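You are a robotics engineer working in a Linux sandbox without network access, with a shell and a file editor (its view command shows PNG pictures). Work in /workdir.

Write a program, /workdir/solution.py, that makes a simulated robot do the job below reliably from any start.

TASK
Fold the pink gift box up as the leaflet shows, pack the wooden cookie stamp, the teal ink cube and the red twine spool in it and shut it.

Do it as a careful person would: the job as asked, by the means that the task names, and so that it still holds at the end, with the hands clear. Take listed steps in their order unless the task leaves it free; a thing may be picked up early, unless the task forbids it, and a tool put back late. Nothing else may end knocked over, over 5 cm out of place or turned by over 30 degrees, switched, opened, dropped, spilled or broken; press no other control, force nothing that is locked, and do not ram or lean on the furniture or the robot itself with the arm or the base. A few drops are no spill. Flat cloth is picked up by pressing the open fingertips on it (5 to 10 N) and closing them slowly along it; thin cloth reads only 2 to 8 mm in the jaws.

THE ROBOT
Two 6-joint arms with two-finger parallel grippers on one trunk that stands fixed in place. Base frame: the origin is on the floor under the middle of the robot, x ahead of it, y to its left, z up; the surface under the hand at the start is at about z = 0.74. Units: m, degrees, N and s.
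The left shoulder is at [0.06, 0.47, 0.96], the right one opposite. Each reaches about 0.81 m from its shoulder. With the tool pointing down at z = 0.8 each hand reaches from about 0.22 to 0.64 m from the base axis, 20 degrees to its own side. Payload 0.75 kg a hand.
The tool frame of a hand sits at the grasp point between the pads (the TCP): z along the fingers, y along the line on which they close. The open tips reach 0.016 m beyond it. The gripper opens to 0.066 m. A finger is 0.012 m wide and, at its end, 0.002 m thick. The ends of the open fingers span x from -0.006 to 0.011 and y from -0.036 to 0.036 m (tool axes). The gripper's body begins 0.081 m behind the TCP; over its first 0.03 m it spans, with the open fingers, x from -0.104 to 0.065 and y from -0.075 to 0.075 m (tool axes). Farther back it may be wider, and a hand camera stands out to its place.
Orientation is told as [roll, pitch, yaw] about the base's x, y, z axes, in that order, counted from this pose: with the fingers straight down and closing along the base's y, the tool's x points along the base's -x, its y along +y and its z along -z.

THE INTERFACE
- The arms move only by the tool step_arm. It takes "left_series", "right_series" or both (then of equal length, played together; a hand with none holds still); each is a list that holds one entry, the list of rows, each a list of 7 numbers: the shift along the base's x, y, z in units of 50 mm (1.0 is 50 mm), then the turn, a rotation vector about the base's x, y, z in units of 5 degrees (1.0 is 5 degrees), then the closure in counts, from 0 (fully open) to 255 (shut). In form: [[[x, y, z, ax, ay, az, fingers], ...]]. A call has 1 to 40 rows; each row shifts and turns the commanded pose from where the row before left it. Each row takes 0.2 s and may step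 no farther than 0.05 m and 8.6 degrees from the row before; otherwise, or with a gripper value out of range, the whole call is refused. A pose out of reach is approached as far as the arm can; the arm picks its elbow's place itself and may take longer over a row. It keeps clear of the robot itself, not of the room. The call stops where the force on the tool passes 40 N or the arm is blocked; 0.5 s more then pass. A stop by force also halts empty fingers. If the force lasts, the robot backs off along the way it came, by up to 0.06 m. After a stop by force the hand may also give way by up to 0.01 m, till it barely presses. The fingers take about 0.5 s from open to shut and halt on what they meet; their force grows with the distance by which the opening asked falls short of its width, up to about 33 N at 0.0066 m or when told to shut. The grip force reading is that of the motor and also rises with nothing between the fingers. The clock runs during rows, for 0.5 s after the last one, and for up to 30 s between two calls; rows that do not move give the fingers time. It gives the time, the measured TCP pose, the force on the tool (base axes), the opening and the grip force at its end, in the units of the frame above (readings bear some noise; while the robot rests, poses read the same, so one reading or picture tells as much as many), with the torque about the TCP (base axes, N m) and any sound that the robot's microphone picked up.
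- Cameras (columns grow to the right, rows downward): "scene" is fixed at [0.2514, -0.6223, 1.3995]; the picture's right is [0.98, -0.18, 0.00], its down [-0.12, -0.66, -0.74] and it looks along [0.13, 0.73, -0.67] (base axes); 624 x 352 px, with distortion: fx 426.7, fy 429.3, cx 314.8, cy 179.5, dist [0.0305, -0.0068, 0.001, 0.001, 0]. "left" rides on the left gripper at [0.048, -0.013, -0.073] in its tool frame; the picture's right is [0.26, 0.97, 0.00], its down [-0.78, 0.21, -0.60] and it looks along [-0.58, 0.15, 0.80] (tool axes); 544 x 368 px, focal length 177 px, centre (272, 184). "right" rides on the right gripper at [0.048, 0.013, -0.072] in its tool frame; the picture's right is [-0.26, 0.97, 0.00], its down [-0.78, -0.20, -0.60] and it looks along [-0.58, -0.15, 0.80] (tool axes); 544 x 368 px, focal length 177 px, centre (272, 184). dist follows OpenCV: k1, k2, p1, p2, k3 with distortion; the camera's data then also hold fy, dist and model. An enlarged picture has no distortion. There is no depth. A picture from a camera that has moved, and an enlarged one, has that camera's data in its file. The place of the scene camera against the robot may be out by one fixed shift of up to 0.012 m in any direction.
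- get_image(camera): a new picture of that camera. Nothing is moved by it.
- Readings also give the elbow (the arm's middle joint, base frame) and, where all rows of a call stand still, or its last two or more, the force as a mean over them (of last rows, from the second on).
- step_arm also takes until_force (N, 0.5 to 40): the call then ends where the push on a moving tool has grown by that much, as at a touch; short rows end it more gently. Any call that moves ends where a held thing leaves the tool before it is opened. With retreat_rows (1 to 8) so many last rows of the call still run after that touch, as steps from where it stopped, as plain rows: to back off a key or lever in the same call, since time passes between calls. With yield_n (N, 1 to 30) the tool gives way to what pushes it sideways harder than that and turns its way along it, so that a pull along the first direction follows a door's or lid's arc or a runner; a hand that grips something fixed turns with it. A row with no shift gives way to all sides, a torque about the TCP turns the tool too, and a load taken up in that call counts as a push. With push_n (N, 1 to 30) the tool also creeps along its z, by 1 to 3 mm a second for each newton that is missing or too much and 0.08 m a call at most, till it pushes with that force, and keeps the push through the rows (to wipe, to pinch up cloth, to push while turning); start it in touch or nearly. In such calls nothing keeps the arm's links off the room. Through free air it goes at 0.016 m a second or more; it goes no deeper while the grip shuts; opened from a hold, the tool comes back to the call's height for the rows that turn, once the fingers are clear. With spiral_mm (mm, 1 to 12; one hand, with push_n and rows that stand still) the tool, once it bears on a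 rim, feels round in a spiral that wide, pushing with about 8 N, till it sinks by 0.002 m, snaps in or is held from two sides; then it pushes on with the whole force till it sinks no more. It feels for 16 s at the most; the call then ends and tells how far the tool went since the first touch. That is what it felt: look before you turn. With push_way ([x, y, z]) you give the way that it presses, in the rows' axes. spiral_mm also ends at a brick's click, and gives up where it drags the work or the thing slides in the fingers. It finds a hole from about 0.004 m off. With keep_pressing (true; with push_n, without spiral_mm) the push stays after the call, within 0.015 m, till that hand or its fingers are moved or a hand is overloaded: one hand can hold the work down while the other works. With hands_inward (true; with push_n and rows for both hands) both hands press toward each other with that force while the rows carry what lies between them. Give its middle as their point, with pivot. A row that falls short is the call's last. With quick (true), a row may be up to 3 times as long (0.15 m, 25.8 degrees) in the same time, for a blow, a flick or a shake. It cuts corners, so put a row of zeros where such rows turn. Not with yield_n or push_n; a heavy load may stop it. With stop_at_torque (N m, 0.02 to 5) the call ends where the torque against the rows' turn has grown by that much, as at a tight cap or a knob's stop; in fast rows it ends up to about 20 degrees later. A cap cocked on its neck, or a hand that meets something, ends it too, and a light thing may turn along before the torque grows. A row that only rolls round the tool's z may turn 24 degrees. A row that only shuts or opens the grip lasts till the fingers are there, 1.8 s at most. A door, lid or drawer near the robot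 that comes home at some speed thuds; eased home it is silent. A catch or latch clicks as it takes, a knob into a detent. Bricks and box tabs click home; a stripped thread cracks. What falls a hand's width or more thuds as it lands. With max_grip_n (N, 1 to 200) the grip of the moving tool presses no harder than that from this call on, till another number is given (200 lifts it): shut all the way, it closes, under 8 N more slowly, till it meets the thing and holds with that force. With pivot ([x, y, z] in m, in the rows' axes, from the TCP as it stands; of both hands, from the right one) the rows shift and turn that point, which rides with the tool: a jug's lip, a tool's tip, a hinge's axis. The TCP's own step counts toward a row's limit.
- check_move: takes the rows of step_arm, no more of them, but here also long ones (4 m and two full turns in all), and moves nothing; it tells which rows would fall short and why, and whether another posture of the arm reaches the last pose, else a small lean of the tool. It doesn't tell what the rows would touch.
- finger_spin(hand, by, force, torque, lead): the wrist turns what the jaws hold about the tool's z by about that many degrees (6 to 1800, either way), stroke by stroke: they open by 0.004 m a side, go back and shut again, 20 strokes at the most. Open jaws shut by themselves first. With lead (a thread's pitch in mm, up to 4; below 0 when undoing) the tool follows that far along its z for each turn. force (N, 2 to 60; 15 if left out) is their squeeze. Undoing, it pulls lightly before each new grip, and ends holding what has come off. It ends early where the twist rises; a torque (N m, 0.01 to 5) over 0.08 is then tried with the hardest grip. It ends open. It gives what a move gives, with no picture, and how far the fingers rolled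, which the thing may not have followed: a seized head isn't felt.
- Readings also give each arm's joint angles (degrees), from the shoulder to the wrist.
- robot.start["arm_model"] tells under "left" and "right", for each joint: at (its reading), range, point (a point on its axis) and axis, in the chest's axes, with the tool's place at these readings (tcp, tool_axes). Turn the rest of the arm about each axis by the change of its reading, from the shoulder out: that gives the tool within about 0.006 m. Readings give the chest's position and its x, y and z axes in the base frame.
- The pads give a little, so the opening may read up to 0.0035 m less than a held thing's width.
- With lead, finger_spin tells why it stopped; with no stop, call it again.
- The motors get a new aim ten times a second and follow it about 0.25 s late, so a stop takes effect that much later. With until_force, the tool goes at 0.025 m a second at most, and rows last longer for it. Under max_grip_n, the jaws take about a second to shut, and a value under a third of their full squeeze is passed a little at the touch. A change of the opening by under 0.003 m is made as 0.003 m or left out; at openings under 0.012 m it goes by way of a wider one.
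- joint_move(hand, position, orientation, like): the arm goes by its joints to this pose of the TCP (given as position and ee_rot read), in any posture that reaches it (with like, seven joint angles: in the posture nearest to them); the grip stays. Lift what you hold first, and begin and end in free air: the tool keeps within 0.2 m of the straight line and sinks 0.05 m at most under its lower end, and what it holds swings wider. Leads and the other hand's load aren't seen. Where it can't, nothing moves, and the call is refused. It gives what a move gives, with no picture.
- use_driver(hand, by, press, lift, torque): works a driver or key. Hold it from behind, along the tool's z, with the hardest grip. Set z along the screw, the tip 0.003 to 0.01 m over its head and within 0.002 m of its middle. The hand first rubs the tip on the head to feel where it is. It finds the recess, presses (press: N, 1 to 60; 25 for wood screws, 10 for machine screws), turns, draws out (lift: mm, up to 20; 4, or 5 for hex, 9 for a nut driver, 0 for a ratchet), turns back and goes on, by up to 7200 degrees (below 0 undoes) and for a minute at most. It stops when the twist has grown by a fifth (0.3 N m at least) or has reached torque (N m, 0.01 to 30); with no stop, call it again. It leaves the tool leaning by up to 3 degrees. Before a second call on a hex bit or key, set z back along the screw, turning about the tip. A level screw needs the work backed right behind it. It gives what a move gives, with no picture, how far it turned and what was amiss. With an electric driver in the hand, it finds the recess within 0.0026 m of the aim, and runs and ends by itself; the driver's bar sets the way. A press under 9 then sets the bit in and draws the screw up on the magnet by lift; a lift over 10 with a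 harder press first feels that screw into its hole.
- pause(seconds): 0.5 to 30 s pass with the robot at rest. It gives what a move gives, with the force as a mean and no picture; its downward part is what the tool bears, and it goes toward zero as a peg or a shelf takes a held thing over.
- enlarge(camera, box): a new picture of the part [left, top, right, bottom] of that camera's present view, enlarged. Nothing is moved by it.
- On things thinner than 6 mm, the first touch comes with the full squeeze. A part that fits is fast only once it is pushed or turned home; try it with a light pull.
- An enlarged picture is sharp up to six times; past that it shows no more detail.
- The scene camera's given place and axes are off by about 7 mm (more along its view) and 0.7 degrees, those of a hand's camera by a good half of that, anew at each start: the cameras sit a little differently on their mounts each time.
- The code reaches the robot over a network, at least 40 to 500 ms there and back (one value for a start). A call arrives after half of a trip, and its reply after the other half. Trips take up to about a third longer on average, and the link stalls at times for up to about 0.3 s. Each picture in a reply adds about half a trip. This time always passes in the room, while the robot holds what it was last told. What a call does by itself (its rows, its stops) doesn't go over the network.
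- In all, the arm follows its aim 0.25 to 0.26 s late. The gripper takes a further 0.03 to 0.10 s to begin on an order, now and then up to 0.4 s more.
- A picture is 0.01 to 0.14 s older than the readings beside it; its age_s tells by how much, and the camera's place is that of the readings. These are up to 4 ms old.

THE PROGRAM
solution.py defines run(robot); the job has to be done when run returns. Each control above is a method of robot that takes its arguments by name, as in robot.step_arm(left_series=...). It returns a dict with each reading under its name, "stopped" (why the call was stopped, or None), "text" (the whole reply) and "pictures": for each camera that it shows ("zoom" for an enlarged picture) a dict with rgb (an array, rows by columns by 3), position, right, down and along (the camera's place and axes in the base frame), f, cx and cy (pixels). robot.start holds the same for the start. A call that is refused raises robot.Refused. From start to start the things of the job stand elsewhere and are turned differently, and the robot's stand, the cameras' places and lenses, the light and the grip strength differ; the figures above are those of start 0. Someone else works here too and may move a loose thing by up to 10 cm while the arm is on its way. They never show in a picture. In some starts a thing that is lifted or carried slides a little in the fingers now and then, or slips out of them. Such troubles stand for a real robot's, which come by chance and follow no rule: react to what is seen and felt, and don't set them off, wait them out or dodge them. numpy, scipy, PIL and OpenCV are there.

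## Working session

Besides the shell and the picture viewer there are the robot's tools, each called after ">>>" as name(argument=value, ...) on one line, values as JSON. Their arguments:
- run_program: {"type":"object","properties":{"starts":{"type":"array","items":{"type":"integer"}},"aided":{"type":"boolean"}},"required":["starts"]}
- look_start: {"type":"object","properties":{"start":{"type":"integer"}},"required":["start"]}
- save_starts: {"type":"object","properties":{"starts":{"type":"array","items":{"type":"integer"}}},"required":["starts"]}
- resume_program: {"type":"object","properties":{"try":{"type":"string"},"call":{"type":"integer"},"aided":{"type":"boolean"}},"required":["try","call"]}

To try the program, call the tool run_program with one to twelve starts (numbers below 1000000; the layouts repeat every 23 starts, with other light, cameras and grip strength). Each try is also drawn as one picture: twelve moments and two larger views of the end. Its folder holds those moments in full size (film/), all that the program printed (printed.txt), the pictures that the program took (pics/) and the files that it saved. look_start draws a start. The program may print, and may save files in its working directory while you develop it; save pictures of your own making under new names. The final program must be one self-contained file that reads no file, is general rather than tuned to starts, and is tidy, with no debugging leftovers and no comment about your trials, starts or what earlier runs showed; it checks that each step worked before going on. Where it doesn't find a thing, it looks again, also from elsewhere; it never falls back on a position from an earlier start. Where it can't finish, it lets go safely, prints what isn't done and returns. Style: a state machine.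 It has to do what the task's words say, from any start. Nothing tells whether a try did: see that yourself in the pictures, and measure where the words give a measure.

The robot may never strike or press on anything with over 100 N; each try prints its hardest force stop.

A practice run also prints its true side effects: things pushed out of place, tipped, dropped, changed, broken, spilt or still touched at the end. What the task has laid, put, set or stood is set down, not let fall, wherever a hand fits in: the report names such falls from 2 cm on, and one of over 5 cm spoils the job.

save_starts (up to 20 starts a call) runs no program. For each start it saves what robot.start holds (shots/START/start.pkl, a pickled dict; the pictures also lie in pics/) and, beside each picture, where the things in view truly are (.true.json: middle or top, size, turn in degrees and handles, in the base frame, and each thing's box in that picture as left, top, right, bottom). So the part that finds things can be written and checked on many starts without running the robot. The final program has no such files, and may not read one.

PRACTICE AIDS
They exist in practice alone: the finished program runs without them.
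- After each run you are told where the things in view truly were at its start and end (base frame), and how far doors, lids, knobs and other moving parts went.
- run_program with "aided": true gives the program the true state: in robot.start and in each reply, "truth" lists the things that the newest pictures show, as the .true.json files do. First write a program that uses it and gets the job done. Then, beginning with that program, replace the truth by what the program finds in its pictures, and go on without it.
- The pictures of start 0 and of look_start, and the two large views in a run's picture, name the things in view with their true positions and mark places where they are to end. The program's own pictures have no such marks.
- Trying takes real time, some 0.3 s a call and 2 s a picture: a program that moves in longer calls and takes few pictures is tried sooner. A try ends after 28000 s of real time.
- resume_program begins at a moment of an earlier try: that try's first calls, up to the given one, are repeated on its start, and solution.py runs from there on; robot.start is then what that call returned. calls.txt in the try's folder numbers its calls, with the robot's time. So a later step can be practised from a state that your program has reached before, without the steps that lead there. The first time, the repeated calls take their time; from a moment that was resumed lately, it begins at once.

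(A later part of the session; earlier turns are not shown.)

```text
truly, at the start (base frame, m): pink gift box middle [0.382, 0.183, 0.741], turned -91.0 degrees; wooden cookie stamp middle [0.462, -0.18, 0.753], turned 105.0 degrees; pink gift box inside top [0.386, 0.183, 0.743], turned -91.0 degrees; teal ink cube middle [0.389, -0.199, 0.753], turned 105.0 degrees; red twine spool middle [0.317, -0.219, 0.753], turned 105.0 degrees; pink gift box front wall middle [0.292, 0.184, 0.741], turned to 0.0 degrees (shut 90.0, open 0.0); pink gift box back wall middle [0.473, 0.182, 0.741], turned to -0.0 degrees (shut 90.0, open 0.0); pink gift box right outer wall middle [0.381, 0.058, 0.741], turned to -0.0 degrees (shut 90.0, open 0.0); pink gift box right front ear middle [0.292, 0.068, 0.741], turned to -0.0 degrees (shut 90.0, open 0.0); pink gift box left outer wall middle [0.383, 0.308, 0.741], turned to -0.0 degrees (shut 90.0, open 0.0); pink gift box right back ear middle [0.47, 0.066, 0.741], turned to 0.0 degrees (shut 90.0, open 0.0); pink gift box right wall top middle [0.38, 0.023, 0.741], turned to 0.0 degrees (shut 90.0, open 0.0); pink gift box left front ear middle [0.294, 0.3, 0.741], turned to -0.0 degrees (shut 90.0, open 0.0); pink gift box left back ear middle [0.473, 0.298, 0.741], turned to 0.0 degrees (shut 90.0, open 0.0); pink gift box left wall top middle [0.384, 0.343, 0.741], turned to 0.0 degrees (shut 90.0, open 0.0); pink gift box right inner wall middle [0.38, -0.011, 0.741], turned to 0.0 degrees (shut 90.0, open 0.0)
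truly, at the end (base frame, m): pink gift box right wall top middle [0.379, 0.313, 0.805], turned to 80.8 degrees (shut 90.0, open 0.0); pink gift box right outer wall middle [0.38, 0.316, 0.773], turned to 89.6 degrees (shut 90.0, open 0.0); pink gift box right lid wing middle [0.377, 0.299, 0.779], turned to 103.2 degrees (shut 90.0, open 0.0); pink gift box lid middle [0.368, 0.223, 0.802], turned to 91.4 degrees (shut 90.0, open 0.0); pink gift box back wall middle [0.311, 0.23, 0.773], turned to 90.9 degrees (shut 90.0, open 0.0); narrow kit tray middle [0.389, -0.2, 0.745], turned 105.0 degrees; pink gift box front wall middle [0.428, 0.216, 0.773], turned to 89.4 degrees (shut 90.0, open 0.0); pink gift box left wall top middle [0.358, 0.134, 0.805], turned to 82.2 degrees (shut 90.0, open 0.0); pink gift box left inner wall middle [0.359, 0.137, 0.774], turned to 97.1 degrees (shut 90.0, open 0.0); pink gift box left outer wall middle [0.358, 0.13, 0.773], turned to 89.6 degrees (shut 90.0, open 0.0)
truly, parts that move: pink gift box front wall turns from 90 (shut) to 0 (open) degrees: 0 at the start, 0 to 154 on the way, 89.4 at the end; pink gift box back wall turns from 90 (shut) to 0 (open) degrees: -0 at the start, -0.1 to 91.2 on the way, 90.9 at the end; pink gift box right outer wall turns from 90 (shut) to 0 (open) degrees: -0 at the start, -0 to 90.4 on the way, 89.6 at the end; pink gift box right front ear turns from 90 (shut) to 0 (open) degrees: -0 at the start, -50.1 to 146.3 on the way, 89.5 at the end; pink gift box left outer wall turns from 90 (shut) to 0 (open) degrees: -0 at the start, -0.4 to 90.5 on the way, 89.6 at the end; pink gift box right back ear turns from 90 (shut) to 0 (open) degrees: 0 at the start, -1.4 to 151.5 on the way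, 89.5 at the end; pink gift box right wall top turns from 90 (shut) to 0 (open) degrees: 0 at the start, -0.3 to 99.6 on the way, 80.8 at the end; pink gift box left front ear turns from 90 (shut) to 0 (open) degrees: -0 at the start, -50.1 to 138.7 on the way, 89.5 at the end
The box is packed and shut.

start 132: the program ran to its end; ended at 1549 s after 815 calls; force stops 0; side effects: none; picture: runs/101_start132/film.png
truly, at the start (base frame, m): pink gift box middle [0.363, 0.222, 0.741], turned -112.0 degrees; wooden cookie stamp middle [0.566, -0.043, 0.753], turned -151.0 degrees; pink gift box inside top [0.366, 0.221, 0.743], turned -112.0 degrees; teal ink cube middle [0.602, -0.109, 0.753], turned -151.0 degrees; red twine spool middle [0.638, -0.175, 0.753], turned -151.0 degrees; stamped yellow t-shirt middle [0.531, -0.73, 0.742], its own corners (two of the hem, then the upper outer ends) [[0.3, -0.563, 0.742], [0.3, -0.896, 0.742], [0.646, -0.982, 0.743], [0.646, -0.478, 0.743]], the middle of its top edge [0.734, -0.73, 0.742], 100% lying open; pink gift box front wall middle [0.279, 0.256, 0.741], turned to 0.0 degrees (shut 90.0, open 0.0); pink gift box back wall middle [0.447, 0.189, 0.741], turned to -0.0 degrees (shut 90.0, open 0.0); pink gift box right outer wall middle [0.316, 0.106, 0.741], turned to -0.0 degrees (shut 90.0, open 0.0); pink gift box left outer wall middle [0.409, 0.338, 0.741], turned to -0.0 degrees (shut 90.0, open 0.0); pink gift box right front ear middle [0.237, 0.147, 0.741], turned to -0.0 degrees (shut 90.0, open 0.0); pink gift box left front ear middle [0.323, 0.363, 0.741], turned to -0.0 degrees (shut 90.0, open 0.0); pink gift box right back ear middle [0.403, 0.081, 0.741], turned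 to 0.0 degrees (shut 90.0, open 0.0); pink gift box left back ear middle [0.488, 0.297, 0.741], turned to 0.0 degrees (shut 90.0, open 0.0); pink gift box right wall top middle [0.304, 0.074, 0.741], turned to 0.0 degrees (shut 90.0, open 0.0); pink gift box left wall top middle [0.422, 0.371, 0.741], turned to 0.0 degrees (shut 90.0, open 0.0)
truly, at the end (base frame, m): pink gift box right wall top middle [0.389, 0.314, 0.805], turned to 81.2 degrees (shut 90.0, open 0.0); pink gift box right lid wing middle [0.386, 0.3, 0.779], turned to 103.3 degrees (shut 90.0, open 0.0); pink gift box right outer wall middle [0.39, 0.317, 0.773], turned to 89.6 degrees (shut 90.0, open 0.0); pink gift box right inner wall middle [0.389, 0.31, 0.775], turned to 98.0 degrees (shut 90.0, open 0.0); pink gift box lid middle [0.375, 0.225, 0.802], turned to 91.5 degrees (shut 90.0, open 0.0); pink gift box back wall middle [0.317, 0.234, 0.773], turned to 90.8 degrees (shut 90.0, open 0.0); pink gift box front wall middle [0.434, 0.215, 0.773], turned to 89.3 degrees (shut 90.0, open 0.0); pink gift box left wall top middle [0.361, 0.135, 0.805], turned to 81.3 degrees (shut 90.0, open 0.0); pink gift box left inner wall middle [0.362, 0.139, 0.775], turned to 98.0 degrees (shut 90.0, open 0.0); pink gift box left outer wall middle [0.361, 0.132, 0.773], turned to 89.6 degrees (shut 90.0, open 0.0); narrow kit tray middle [0.603, -0.11, 0.745], turned -151.0 degrees
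truly, parts that move: pink gift box front wall turns from 90 (shut) to 0 (open) degrees: 0 at the start, 0 to 154.4 on the way, 89.3 at the end; pink gift box back wall turns from 90 (shut) to 0 (open) degrees: -0 at the start, -0 to 91.2 on the way, 90.8 at the end; pink gift box right outer wall turns from 90 (shut) to 0 (open) degrees: -0 at the start, -1.4 to 90.4 on the way, 89.6 at the end; pink gift box left outer wall turns from 90 (shut) to 0 (open) degrees: -0 at the start, -3.9 to 91.5 on the way, 89.6 at the end; pink gift box right front ear turns from 90 (shut) to 0 (open) degrees: -0 at the start, -51.7 to 142.2 on the way, 89.5 at the end; pink gift box left front ear turns from 90 (shut) to 0 (open) degrees: -0 at the start, -51.7 to 136 on the way, 89.5 at the end; pink gift box right back ear turns from 90 (shut) to 0 (open) degrees: 0 at the start, -0.3 to 156.3 on the way, 89.5 at the end; pink gift box left back ear turns from 90 (shut) to 0 (open) degrees: 0 at the start, -0.6 to 161.2 on the way, 89.5 at the end
The box is packed and shut.

start 133: the program ran to its end; ended at 1468 s after 710 calls; force stops 0; side effects: none; picture: runs/101_start133/film.png
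truly, at the start (base frame, m): pink gift box middle [0.351, 0.096, 0.741], turned -51.0 degrees; wooden cookie stamp middle [0.299, -0.249, 0.753], turned -143.0 degrees; pink gift box inside top [0.355, 0.098, 0.743], turned -51.0 degrees; teal ink cube middle [0.344, -0.309, 0.753], turned -143.0 degrees; red twine spool middle [0.389, -0.369, 0.753], turned -143.0 degrees; pink gift box front wall middle [0.281, 0.039, 0.741], turned to 0.0 degrees (shut 90.0, open 0.0); pink gift box right outer wall middle [0.429, -0.002, 0.741], turned to -0.0 degrees (shut 90.0, open 0.0); pink gift box right front ear middle [0.354, -0.051, 0.741], turned to -0.0 degrees (shut 90.0, open 0.0); pink gift box back wall middle [0.422, 0.152, 0.741], turned to -0.0 degrees (shut 90.0, open 0.0); pink gift box right wall top middle [0.451, -0.029, 0.741], turned to 0.0 degrees (shut 90.0, open 0.0); pink gift box right back ear middle [0.494, 0.06, 0.741], turned to 0.0 degrees (shut 90.0, open 0.0); pink gift box left outer wall middle [0.273, 0.193, 0.741], turned to -0.0 degrees (shut 90.0, open 0.0); pink gift box left front ear middle [0.209, 0.131, 0.741], turned to -0.0 degrees (shut 90.0, open 0.0); narrow kit tray middle [0.344, -0.309, 0.745], turned -143.0 degrees; pink gift box right inner wall middle [0.473, -0.056, 0.741], turned to 0.0 degrees (shut 90.0, open 0.0); pink gift box left back ear middle [0.349, 0.242, 0.741], turned to 0.0 degrees (shut 90.0, open 0.0)
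truly, at the end (base frame, m): pink gift box right wall top middle [0.376, 0.31, 0.805], turned to 83.4 degrees (shut 90.0, open 0.0); pink gift box right outer wall middle [0.376, 0.314, 0.773], turned to 89.6 degrees (shut 90.0, open 0.0); pink gift box right inner wall middle [0.375, 0.307, 0.774], turned to 95.9 degrees (shut 90.0, open 0.0); narrow kit tray middle [0.342, -0.31, 0.745], turned -143.0 degrees; pink gift box lid middle [0.363, 0.221, 0.802], turned to 91.5 degrees (shut 90.0, open 0.0); pink gift box back wall middle [0.305, 0.229, 0.773], turned to 90.8 degrees (shut 90.0, open 0.0); pink gift box front wall middle [0.422, 0.213, 0.773], turned to 89.4 degrees (shut 90.0, open 0.0); pink gift box left wall top middle [0.351, 0.132, 0.804], turned to 92.8 degrees (shut 90.0, open 0.0); pink gift box left lid wing middle [0.352, 0.145, 0.779], turned to 103.3 degrees (shut 90.0, open 0.0); pink gift box left outer wall middle [0.35, 0.129, 0.773], turned to 89.6 degrees (shut 90.0, open 0.0)
truly, parts that move: pink gift box front wall turns from 90 (shut) to 0 (open) degrees: 0 at the start, 0 to 153.9 on the way, 89.4 at the end; pink gift box right outer wall turns from 90 (shut) to 0 (open) degrees: -0 at the start, -0 to 90.5 on the way, 89.6 at the end; pink gift box right front ear turns from 90 (shut) to 0 (open) degrees: -0 at the start, -49.8 to 141.9 on the way, 89.5 at the end; pink gift box back wall turns from 90 (shut) to 0 (open) degrees: -0 at the start, -0 to 91.2 on the way, 90.8 at the end; pink gift box right wall top turns from 90 (shut) to 0 (open) degrees: 0 at the start, -0.3 to 99.7 on the way, 83.4 at the end; pink gift box right back ear turns from 90 (shut) to 0 (open) degrees: 0 at the start, -1.7 to 156.3 on the way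, 89.5 at the end; pink gift box left outer wall turns from 90 (shut) to 0 (open) degrees: -0 at the start, -2.7 to 90.5 on the way, 89.6 at the end; pink gift box left front ear turns from 90 (shut) to 0 (open) degrees: -0 at the start, -49.8 to 139.2 on the way, 89.5 at the end
The box is packed and shut.

start 134: the program ran to its end; ended at 1516 s after 731 calls; force stops 0; side effects: none; picture: runs/101_start134/film.png
truly, at the start (base frame, m): pink gift box middle [0.345, 0.252, 0.741], turned -66.0 degrees; wooden cookie stamp middle [0.499, -0.162, 0.753], turned 89.0 degrees; pink gift box inside top [0.348, 0.253, 0.743], turned -66.0 degrees; teal ink cube middle [0.424, -0.161, 0.753], turned 89.0 degrees; red twine spool middle [0.349, -0.16, 0.753], turned 89.0 degrees; pink gift box right front ear middle [0.31, 0.109, 0.741], turned to -0.0 degrees (shut 90.0, open 0.0); narrow kit tray middle [0.424, -0.161, 0.745], turned 89.0 degrees; pink gift box front wall middle [0.262, 0.215, 0.741], turned to 0.0 degrees (shut 90.0, open 0.0); pink gift box right outer wall middle [0.395, 0.138, 0.741], turned to -0.0 degrees (shut 90.0, open 0.0); pink gift box right wall top middle [0.41, 0.106, 0.741], turned to 0.0 degrees (shut 90.0, open 0.0); pink gift box right inner wall middle [0.424, 0.074, 0.741], turned to 0.0 degrees (shut 90.0, open 0.0); pink gift box right back ear middle [0.473, 0.182, 0.741], turned to 0.0 degrees (shut 90.0, open 0.0); pink gift box back wall middle [0.427, 0.289, 0.741], turned to -0.0 degrees (shut 90.0, open 0.0); pink gift box left front ear middle [0.216, 0.322, 0.741], turned to -0.0 degrees (shut 90.0, open 0.0); pink gift box left outer wall middle [0.294, 0.366, 0.741], turned to -0.0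 degrees (shut 90.0, open 0.0); pink gift box left wall top middle [0.279, 0.398, 0.741], turned to 0.0 degrees (shut 90.0, open 0.0)
truly, at the end (base frame, m): pink gift box right wall top middle [0.388, 0.314, 0.805], turned to 80.6 degrees (shut 90.0, open 0.0); pink gift box right lid wing middle [0.385, 0.3, 0.779], turned to 103.3 degrees (shut 90.0, open 0.0); pink gift box right outer wall middle [0.388, 0.317, 0.773], turned to 89.6 degrees (shut 90.0, open 0.0); pink gift box right inner wall middle [0.387, 0.31, 0.775], turned to 98.7 degrees (shut 90.0, open 0.0); pink gift box lid middle [0.376, 0.224, 0.802], turned to 91.5 degrees (shut 90.0, open 0.0); pink gift box back wall middle [0.318, 0.231, 0.773], turned to 90.8 degrees (shut 90.0, open 0.0); narrow kit tray middle [0.425, -0.161, 0.745], turned 89.0 degrees; pink gift box front wall middle [0.436, 0.217, 0.773], turned to 89.4 degrees (shut 90.0, open 0.0); pink gift box left wall top middle [0.366, 0.135, 0.805], turned to 81.6 degrees (shut 90.0, open 0.0); pink gift box left inner wall middle [0.366, 0.139, 0.774], turned to 97.7 degrees (shut 90.0, open 0.0); pink gift box left outer wall middle [0.365, 0.131, 0.773], turned to 89.6 degrees (shut 90.0, open 0.0)
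truly, parts that move: pink gift box right front ear turns from 90 (shut) to 0 (open) degrees: -0 at the start, -48.9 to 141 on the way, 89.5 at the end; pink gift box front wall turns from 90 (shut) to 0 (open) degrees: 0 at the start, 0 to 153.6 on the way, 89.4 at the end; pink gift box right outer wall turns from 90 (shut) to 0 (open) degrees: -0 at the start, -1.8 to 90.5 on the way, 89.6 at the end; pink gift box right wall top turns from 90 (shut) to 0 (open) degrees: 0 at the start, -0.2 to 99.8 on the way, 80.6 at the end; pink gift box right inner wall turns from 90 (shut) to 0 (open) degrees: 0 at the start, 0 to 110.8 on the way, 98.7 at the end; pink gift box right back ear turns from 90 (shut) to 0 (open) degrees: 0 at the start, -1.1 to 152.6 on the way, 89.5 at the end; pink gift box back wall turns from 90 (shut) to 0 (open) degrees: -0 at the start, -0 to 91.2 on the way, 90.8 at the end; pink gift box left front ear turns from 90 (shut) to 0 (open) degrees: -0 at the start, -48.9 to 138.9 on the way, 89.5 at the end
The box is packed and shut.

start 135: the program ran to its end; ended at 1416 s after 728 calls; force stops 0; side effects: none; picture: runs/101_start135/film.png
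truly, at the start (base frame, m): pink gift box middle [0.327, 0.113, 0.741], turned -77.0 degrees; wooden cookie stamp middle [0.549, -0.312, 0.753], turned 17.0 degrees; pink gift box inside top [0.331, 0.114, 0.743], turned -77.0 degrees; teal ink cube middle [0.527, -0.241, 0.753], turned 17.0 degrees; red twine spool middle [0.505, -0.169, 0.753], turned 17.0 degrees; pink gift box right inner wall middle [0.372, -0.076, 0.741], turned to 0.0 degrees (shut 90.0, open 0.0); pink gift box back wall middle [0.416, 0.134, 0.741], turned to -0.0 degrees (shut 90.0, open 0.0); narrow kit tray middle [0.527, -0.241, 0.745], turned 17.0 degrees; pink gift box front wall middle [0.24, 0.092, 0.741], turned to 0.0 degrees (shut 90.0, open 0.0); pink gift box right outer wall middle [0.356, -0.009, 0.741], turned to -0.0 degrees (shut 90.0, open 0.0); pink gift box right wall top middle [0.364, -0.043, 0.741], turned to 0.0 degrees (shut 90.0, open 0.0); pink gift box left outer wall middle [0.298, 0.235, 0.741], turned to -0.0 degrees (shut 90.0, open 0.0); pink gift box right back ear middle [0.441, 0.021, 0.741], turned to 0.0 degrees (shut 90.0, open 0.0); pink gift box left back ear middle [0.387, 0.247, 0.741], turned to 0.0 degrees (shut 90.0, open 0.0); pink gift box right front ear middle [0.268, -0.021, 0.741], turned to -0.0 degrees (shut 90.0, open 0.0); pink gift box left front ear middle [0.214, 0.205, 0.741], turned to -0.0 degrees (shut 90.0, open 0.0)
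truly, at the end (base frame, m): pink gift box middle [0.37, 0.222, 0.741], turned 81.0 degrees; pink gift box right wall top middle [0.384, 0.311, 0.804], turned to 92.4 degrees (shut 90.0, open 0.0); pink gift box right lid wing middle [0.381, 0.298, 0.779], turned to 103.2 degrees (shut 90.0, open 0.0); pink gift box right outer wall middle [0.384, 0.314, 0.773], turned to 89.6 degrees (shut 90.0, open 0.0); pink gift box right inner wall middle [0.383, 0.307, 0.773], turned to 86.9 degrees (shut 90.0, open 0.0); pink gift box lid middle [0.369, 0.222, 0.802], turned to 91.5 degrees (shut 90.0, open 0.0); pink gift box back wall middle [0.312, 0.231, 0.773], turned to 90.8 degrees (shut 90.0, open 0.0); pink gift box front wall middle [0.429, 0.213, 0.773], turned to 89.3 degrees (shut 90.0, open 0.0); pink gift box left wall top middle [0.356, 0.133, 0.805], turned to 80.8 degrees (shut 90.0, open 0.0); pink gift box left inner wall middle [0.357, 0.137, 0.775], turned to 98.4 degrees (shut 90.0, open 0.0); narrow kit tray middle [0.527, -0.242, 0.745], turned 17.0 degrees; pink gift box left outer wall middle [0.356, 0.13, 0.773], turned to 89.6 degrees (shut 90.0, open 0.0)
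truly, parts that move: pink gift box right inner wall turns from 90 (shut) to 0 (open) degrees: 0 at the start, 0 to 109.3 on the way, 86.9 at the end; pink gift box back wall turns from 90 (shut) to 0 (open) degrees: -0 at the start, -0.1 to 91.2 on the way, 90.8 at the end; pink gift box front wall turns from 90 (shut) to 0 (open) degrees: 0 at the start, 0 to 153.9 on the way, 89.3 at the end; pink gift box right outer wall turns from 90 (shut) to 0 (open) degrees: -0 at the start, -0.4 to 90.4 on the way, 89.6 at the end; pink gift box right wall top turns from 90 (shut) to 0 (open) degrees: 0 at the start, -0.3 to 99.7 on the way, 92.4 at the end; pink gift box left outer wall turns from 90 (shut) to 0 (open) degrees: -0 at the start, -2.1 to 90.4 on the way, 89.6 at the end; pink gift box right back ear turns from 90 (shut) to 0 (open) degrees: 0 at the start, -0.8 to 150.4 on the way, 89.5 at the end; pink gift box left back ear turns from 90 (shut) to 0 (open) degrees: 0 at the start, -0.9 to 158.4 on the way, 89.5 at the end
The box is packed and shut.

start 136: the program ran to its end; ended at 1643 s after 880 calls; force stops 1, the hardest at 44 N; side effects: none; picture: runs/101_start136/film.png
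truly, at the start (base frame, m): pink gift box middle [0.436, 0.227, 0.741], turned -46.0 degrees; wooden cookie stamp middle [0.292, -0.114, 0.753], turned -84.0 degrees; pink gift box inside top [0.438, 0.23, 0.743], turned -46.0 degrees; teal ink cube middle [0.367, -0.106, 0.753], turned -84.0 degrees; red twine spool middle [0.441, -0.098, 0.753], turned -84.0 degrees; pink gift box front wall middle [0.371, 0.164, 0.741], turned to 0.0 degrees (shut 90.0, open 0.0); pink gift box left front ear middle [0.291, 0.248, 0.741], turned to -0.0 degrees (shut 90.0, open 0.0); pink gift box left outer wall middle [0.348, 0.316, 0.741], turned to -0.0 degrees (shut 90.0, open 0.0); pink gift box left wall top middle [0.324, 0.341, 0.741], turned to 0.0 degrees (shut 90.0, open 0.0); pink gift box right front ear middle [0.453, 0.082, 0.741], turned to -0.0 degrees (shut 90.0, open 0.0); pink gift box back wall middle [0.5, 0.29, 0.741], turned to -0.0 degrees (shut 90.0, open 0.0); pink gift box left inner wall middle [0.3, 0.366, 0.741], turned to 0.0 degrees (shut 90.0, open 0.0); pink gift box left back ear middle [0.418, 0.372, 0.741], turned to 0.0 degrees (shut 90.0, open 0.0); pink gift box right outer wall middle [0.523, 0.138, 0.741], turned to -0.0 degrees (shut 90.0, open 0.0); narrow kit tray middle [0.367, -0.106, 0.745], turned -84.0 degrees; pink gift box right wall top middle [0.547, 0.113, 0.741], turned to 0.0 degrees (shut 90.0, open 0.0)
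truly, at the end (base frame, m): pink gift box right wall top middle [0.373, 0.312, 0.805], turned to 84.3 degrees (shut 90.0, open 0.0); pink gift box right lid wing middle [0.37, 0.298, 0.779], turned to 103.3 degrees (shut 90.0, open 0.0); pink gift box right outer wall middle [0.374, 0.315, 0.773], turned to 89.6 degrees (shut 90.0, open 0.0); pink gift box right inner wall middle [0.373, 0.308, 0.774], turned to 95.1 degrees (shut 90.0, open 0.0); pink gift box lid middle [0.36, 0.222, 0.802], turned to 91.5 degrees (shut 90.0, open 0.0); pink gift box back wall middle [0.303, 0.231, 0.773], turned to 90.8 degrees (shut 90.0, open 0.0); pink gift box front wall middle [0.419, 0.214, 0.773], turned to 89.4 degrees (shut 90.0, open 0.0); narrow kit tray middle [0.366, -0.106, 0.745], turned -84.0 degrees; pink gift box left wall top middle [0.348, 0.133, 0.805], turned to 84.0 degrees (shut 90.0, open 0.0); pink gift box left inner wall middle [0.348, 0.137, 0.774], turned to 95.4 degrees (shut 90.0, open 0.0); pink gift box left outer wall middle [0.347, 0.13, 0.773], turned to 89.6 degrees (shut 90.0, open 0.0)
truly, parts that move: pink gift box front wall turns from 90 (shut) to 0 (open) degrees: 0 at the start, 0 to 152.6 on the way, 89.4 at the end; pink gift box left front ear turns from 90 (shut) to 0 (open) degrees: -0 at the start, -45.1 to 142 on the way, 89.5 at the end; pink gift box left outer wall turns from 90 (shut) to 0 (open) degrees: -0 at the start, -0.3 to 91.4 on the way, 89.6 at the end; pink gift box left wall top turns from 90 (shut) to 0 (open) degrees: 0 at the start, 0 to 98.3 on the way, 84 at the end; pink gift box right front ear turns from 90 (shut) to 0 (open) degrees: -0 at the start, -45.1 to 137.3 on the way, 89.5 at the end; pink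 gift box back wall turns from 90 (shut) to 0 (open) degrees: -0 at the start, -0 to 91.2 on the way, 90.8 at the end; pink gift box left inner wall turns from 90 (shut) to 0 (open) degrees: 0 at the start, -0.1 to 112.7 on the way, 95.4 at the end; pink gift box left back ear turns from 90 (shut) to 0 (open) degrees: 0 at the start, -1.4 to 154.6 on the way, 89.5 at the end
raise_back: a hand was stopped on its way
The box is packed and shut.
```

```bash
cd /workdir; python3 dev/packed.py 101; python3 dev/inbox.py 101; cmp solution.py runs/101_start136/solution.py && echo same; grep -n -i "stop" runs/101_start136/calls.txt | head -3
```

```text
125 667 0.99 cu(23 29 4) sp(24 -26 -17) st(-22 -2 -5)
126 715 0.98 cu(27 31 -2) sp(26 -28 -20) st(-20 -1 -2)
127 725 0.99 cu(23 30 1) sp(22 -25 -14) st(-18 1 -14)
128 669 0.98 cu(29 31 1) sp(29 -28 -38) st(-23 5 1)
129 756 0.98 cu(23 27 1) sp(26 -29 -29) st(-22 -0 1)
130 796 0.98 cu(24 28 2) sp(23 -28 -16) st(-23 -0 -1)
131 692 0.99 cu(29 30 -0) sp(28 -27 -21) st(-24 2 -0)
132 770 0.98 cu(25 29 -1) sp(29 -28 -40) st(-19 -0 -22)
133 664 0.98 cu(26 29 0) sp(23 -29 -6) st(-21 0 3)
134 687 0.99 cu(25 26 -1) sp(27 -30 -16) st(-22 -2 8)
135 682 0.97 cu(28 27 -5) sp(28 -29 -23) st(-21 -3 7)
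136 835 0.97 cu(24 28 -6) sp(22 -28 -15) st(-23 -2 -3)
same
```

View /workdir/tmp/a.png

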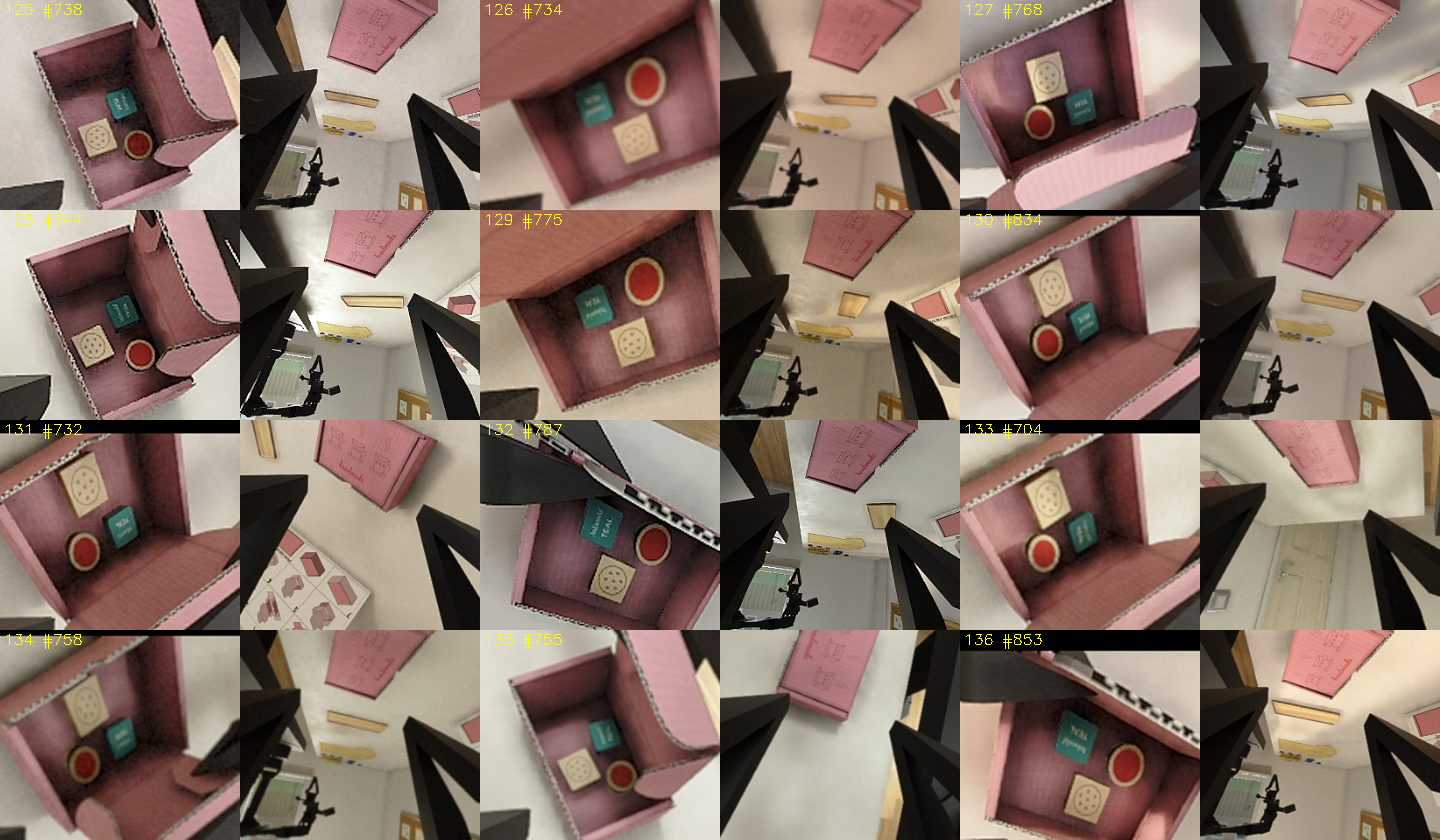

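View /workdir/runs/101_start136/film.png

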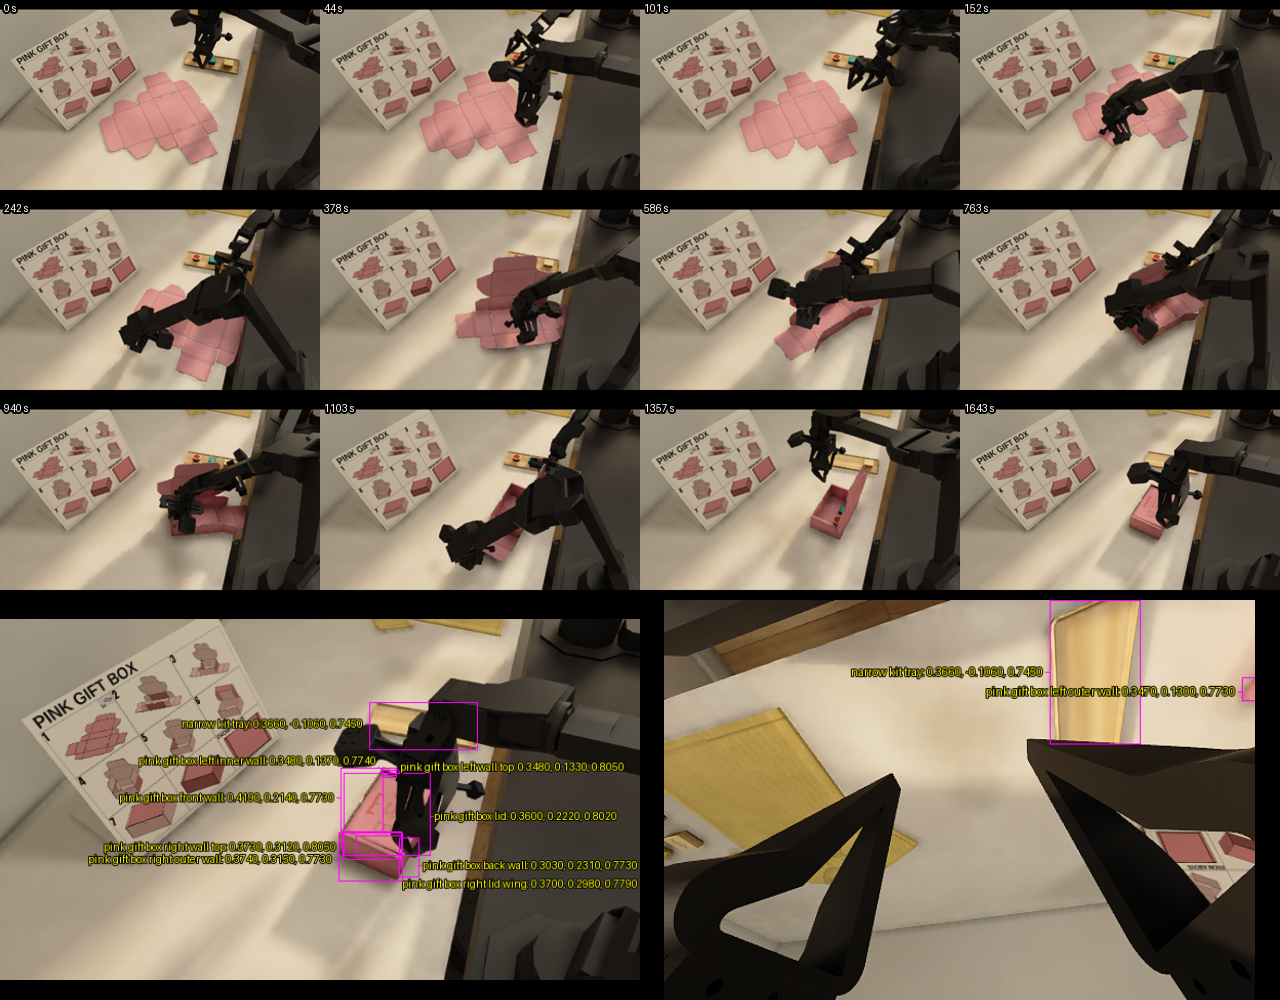

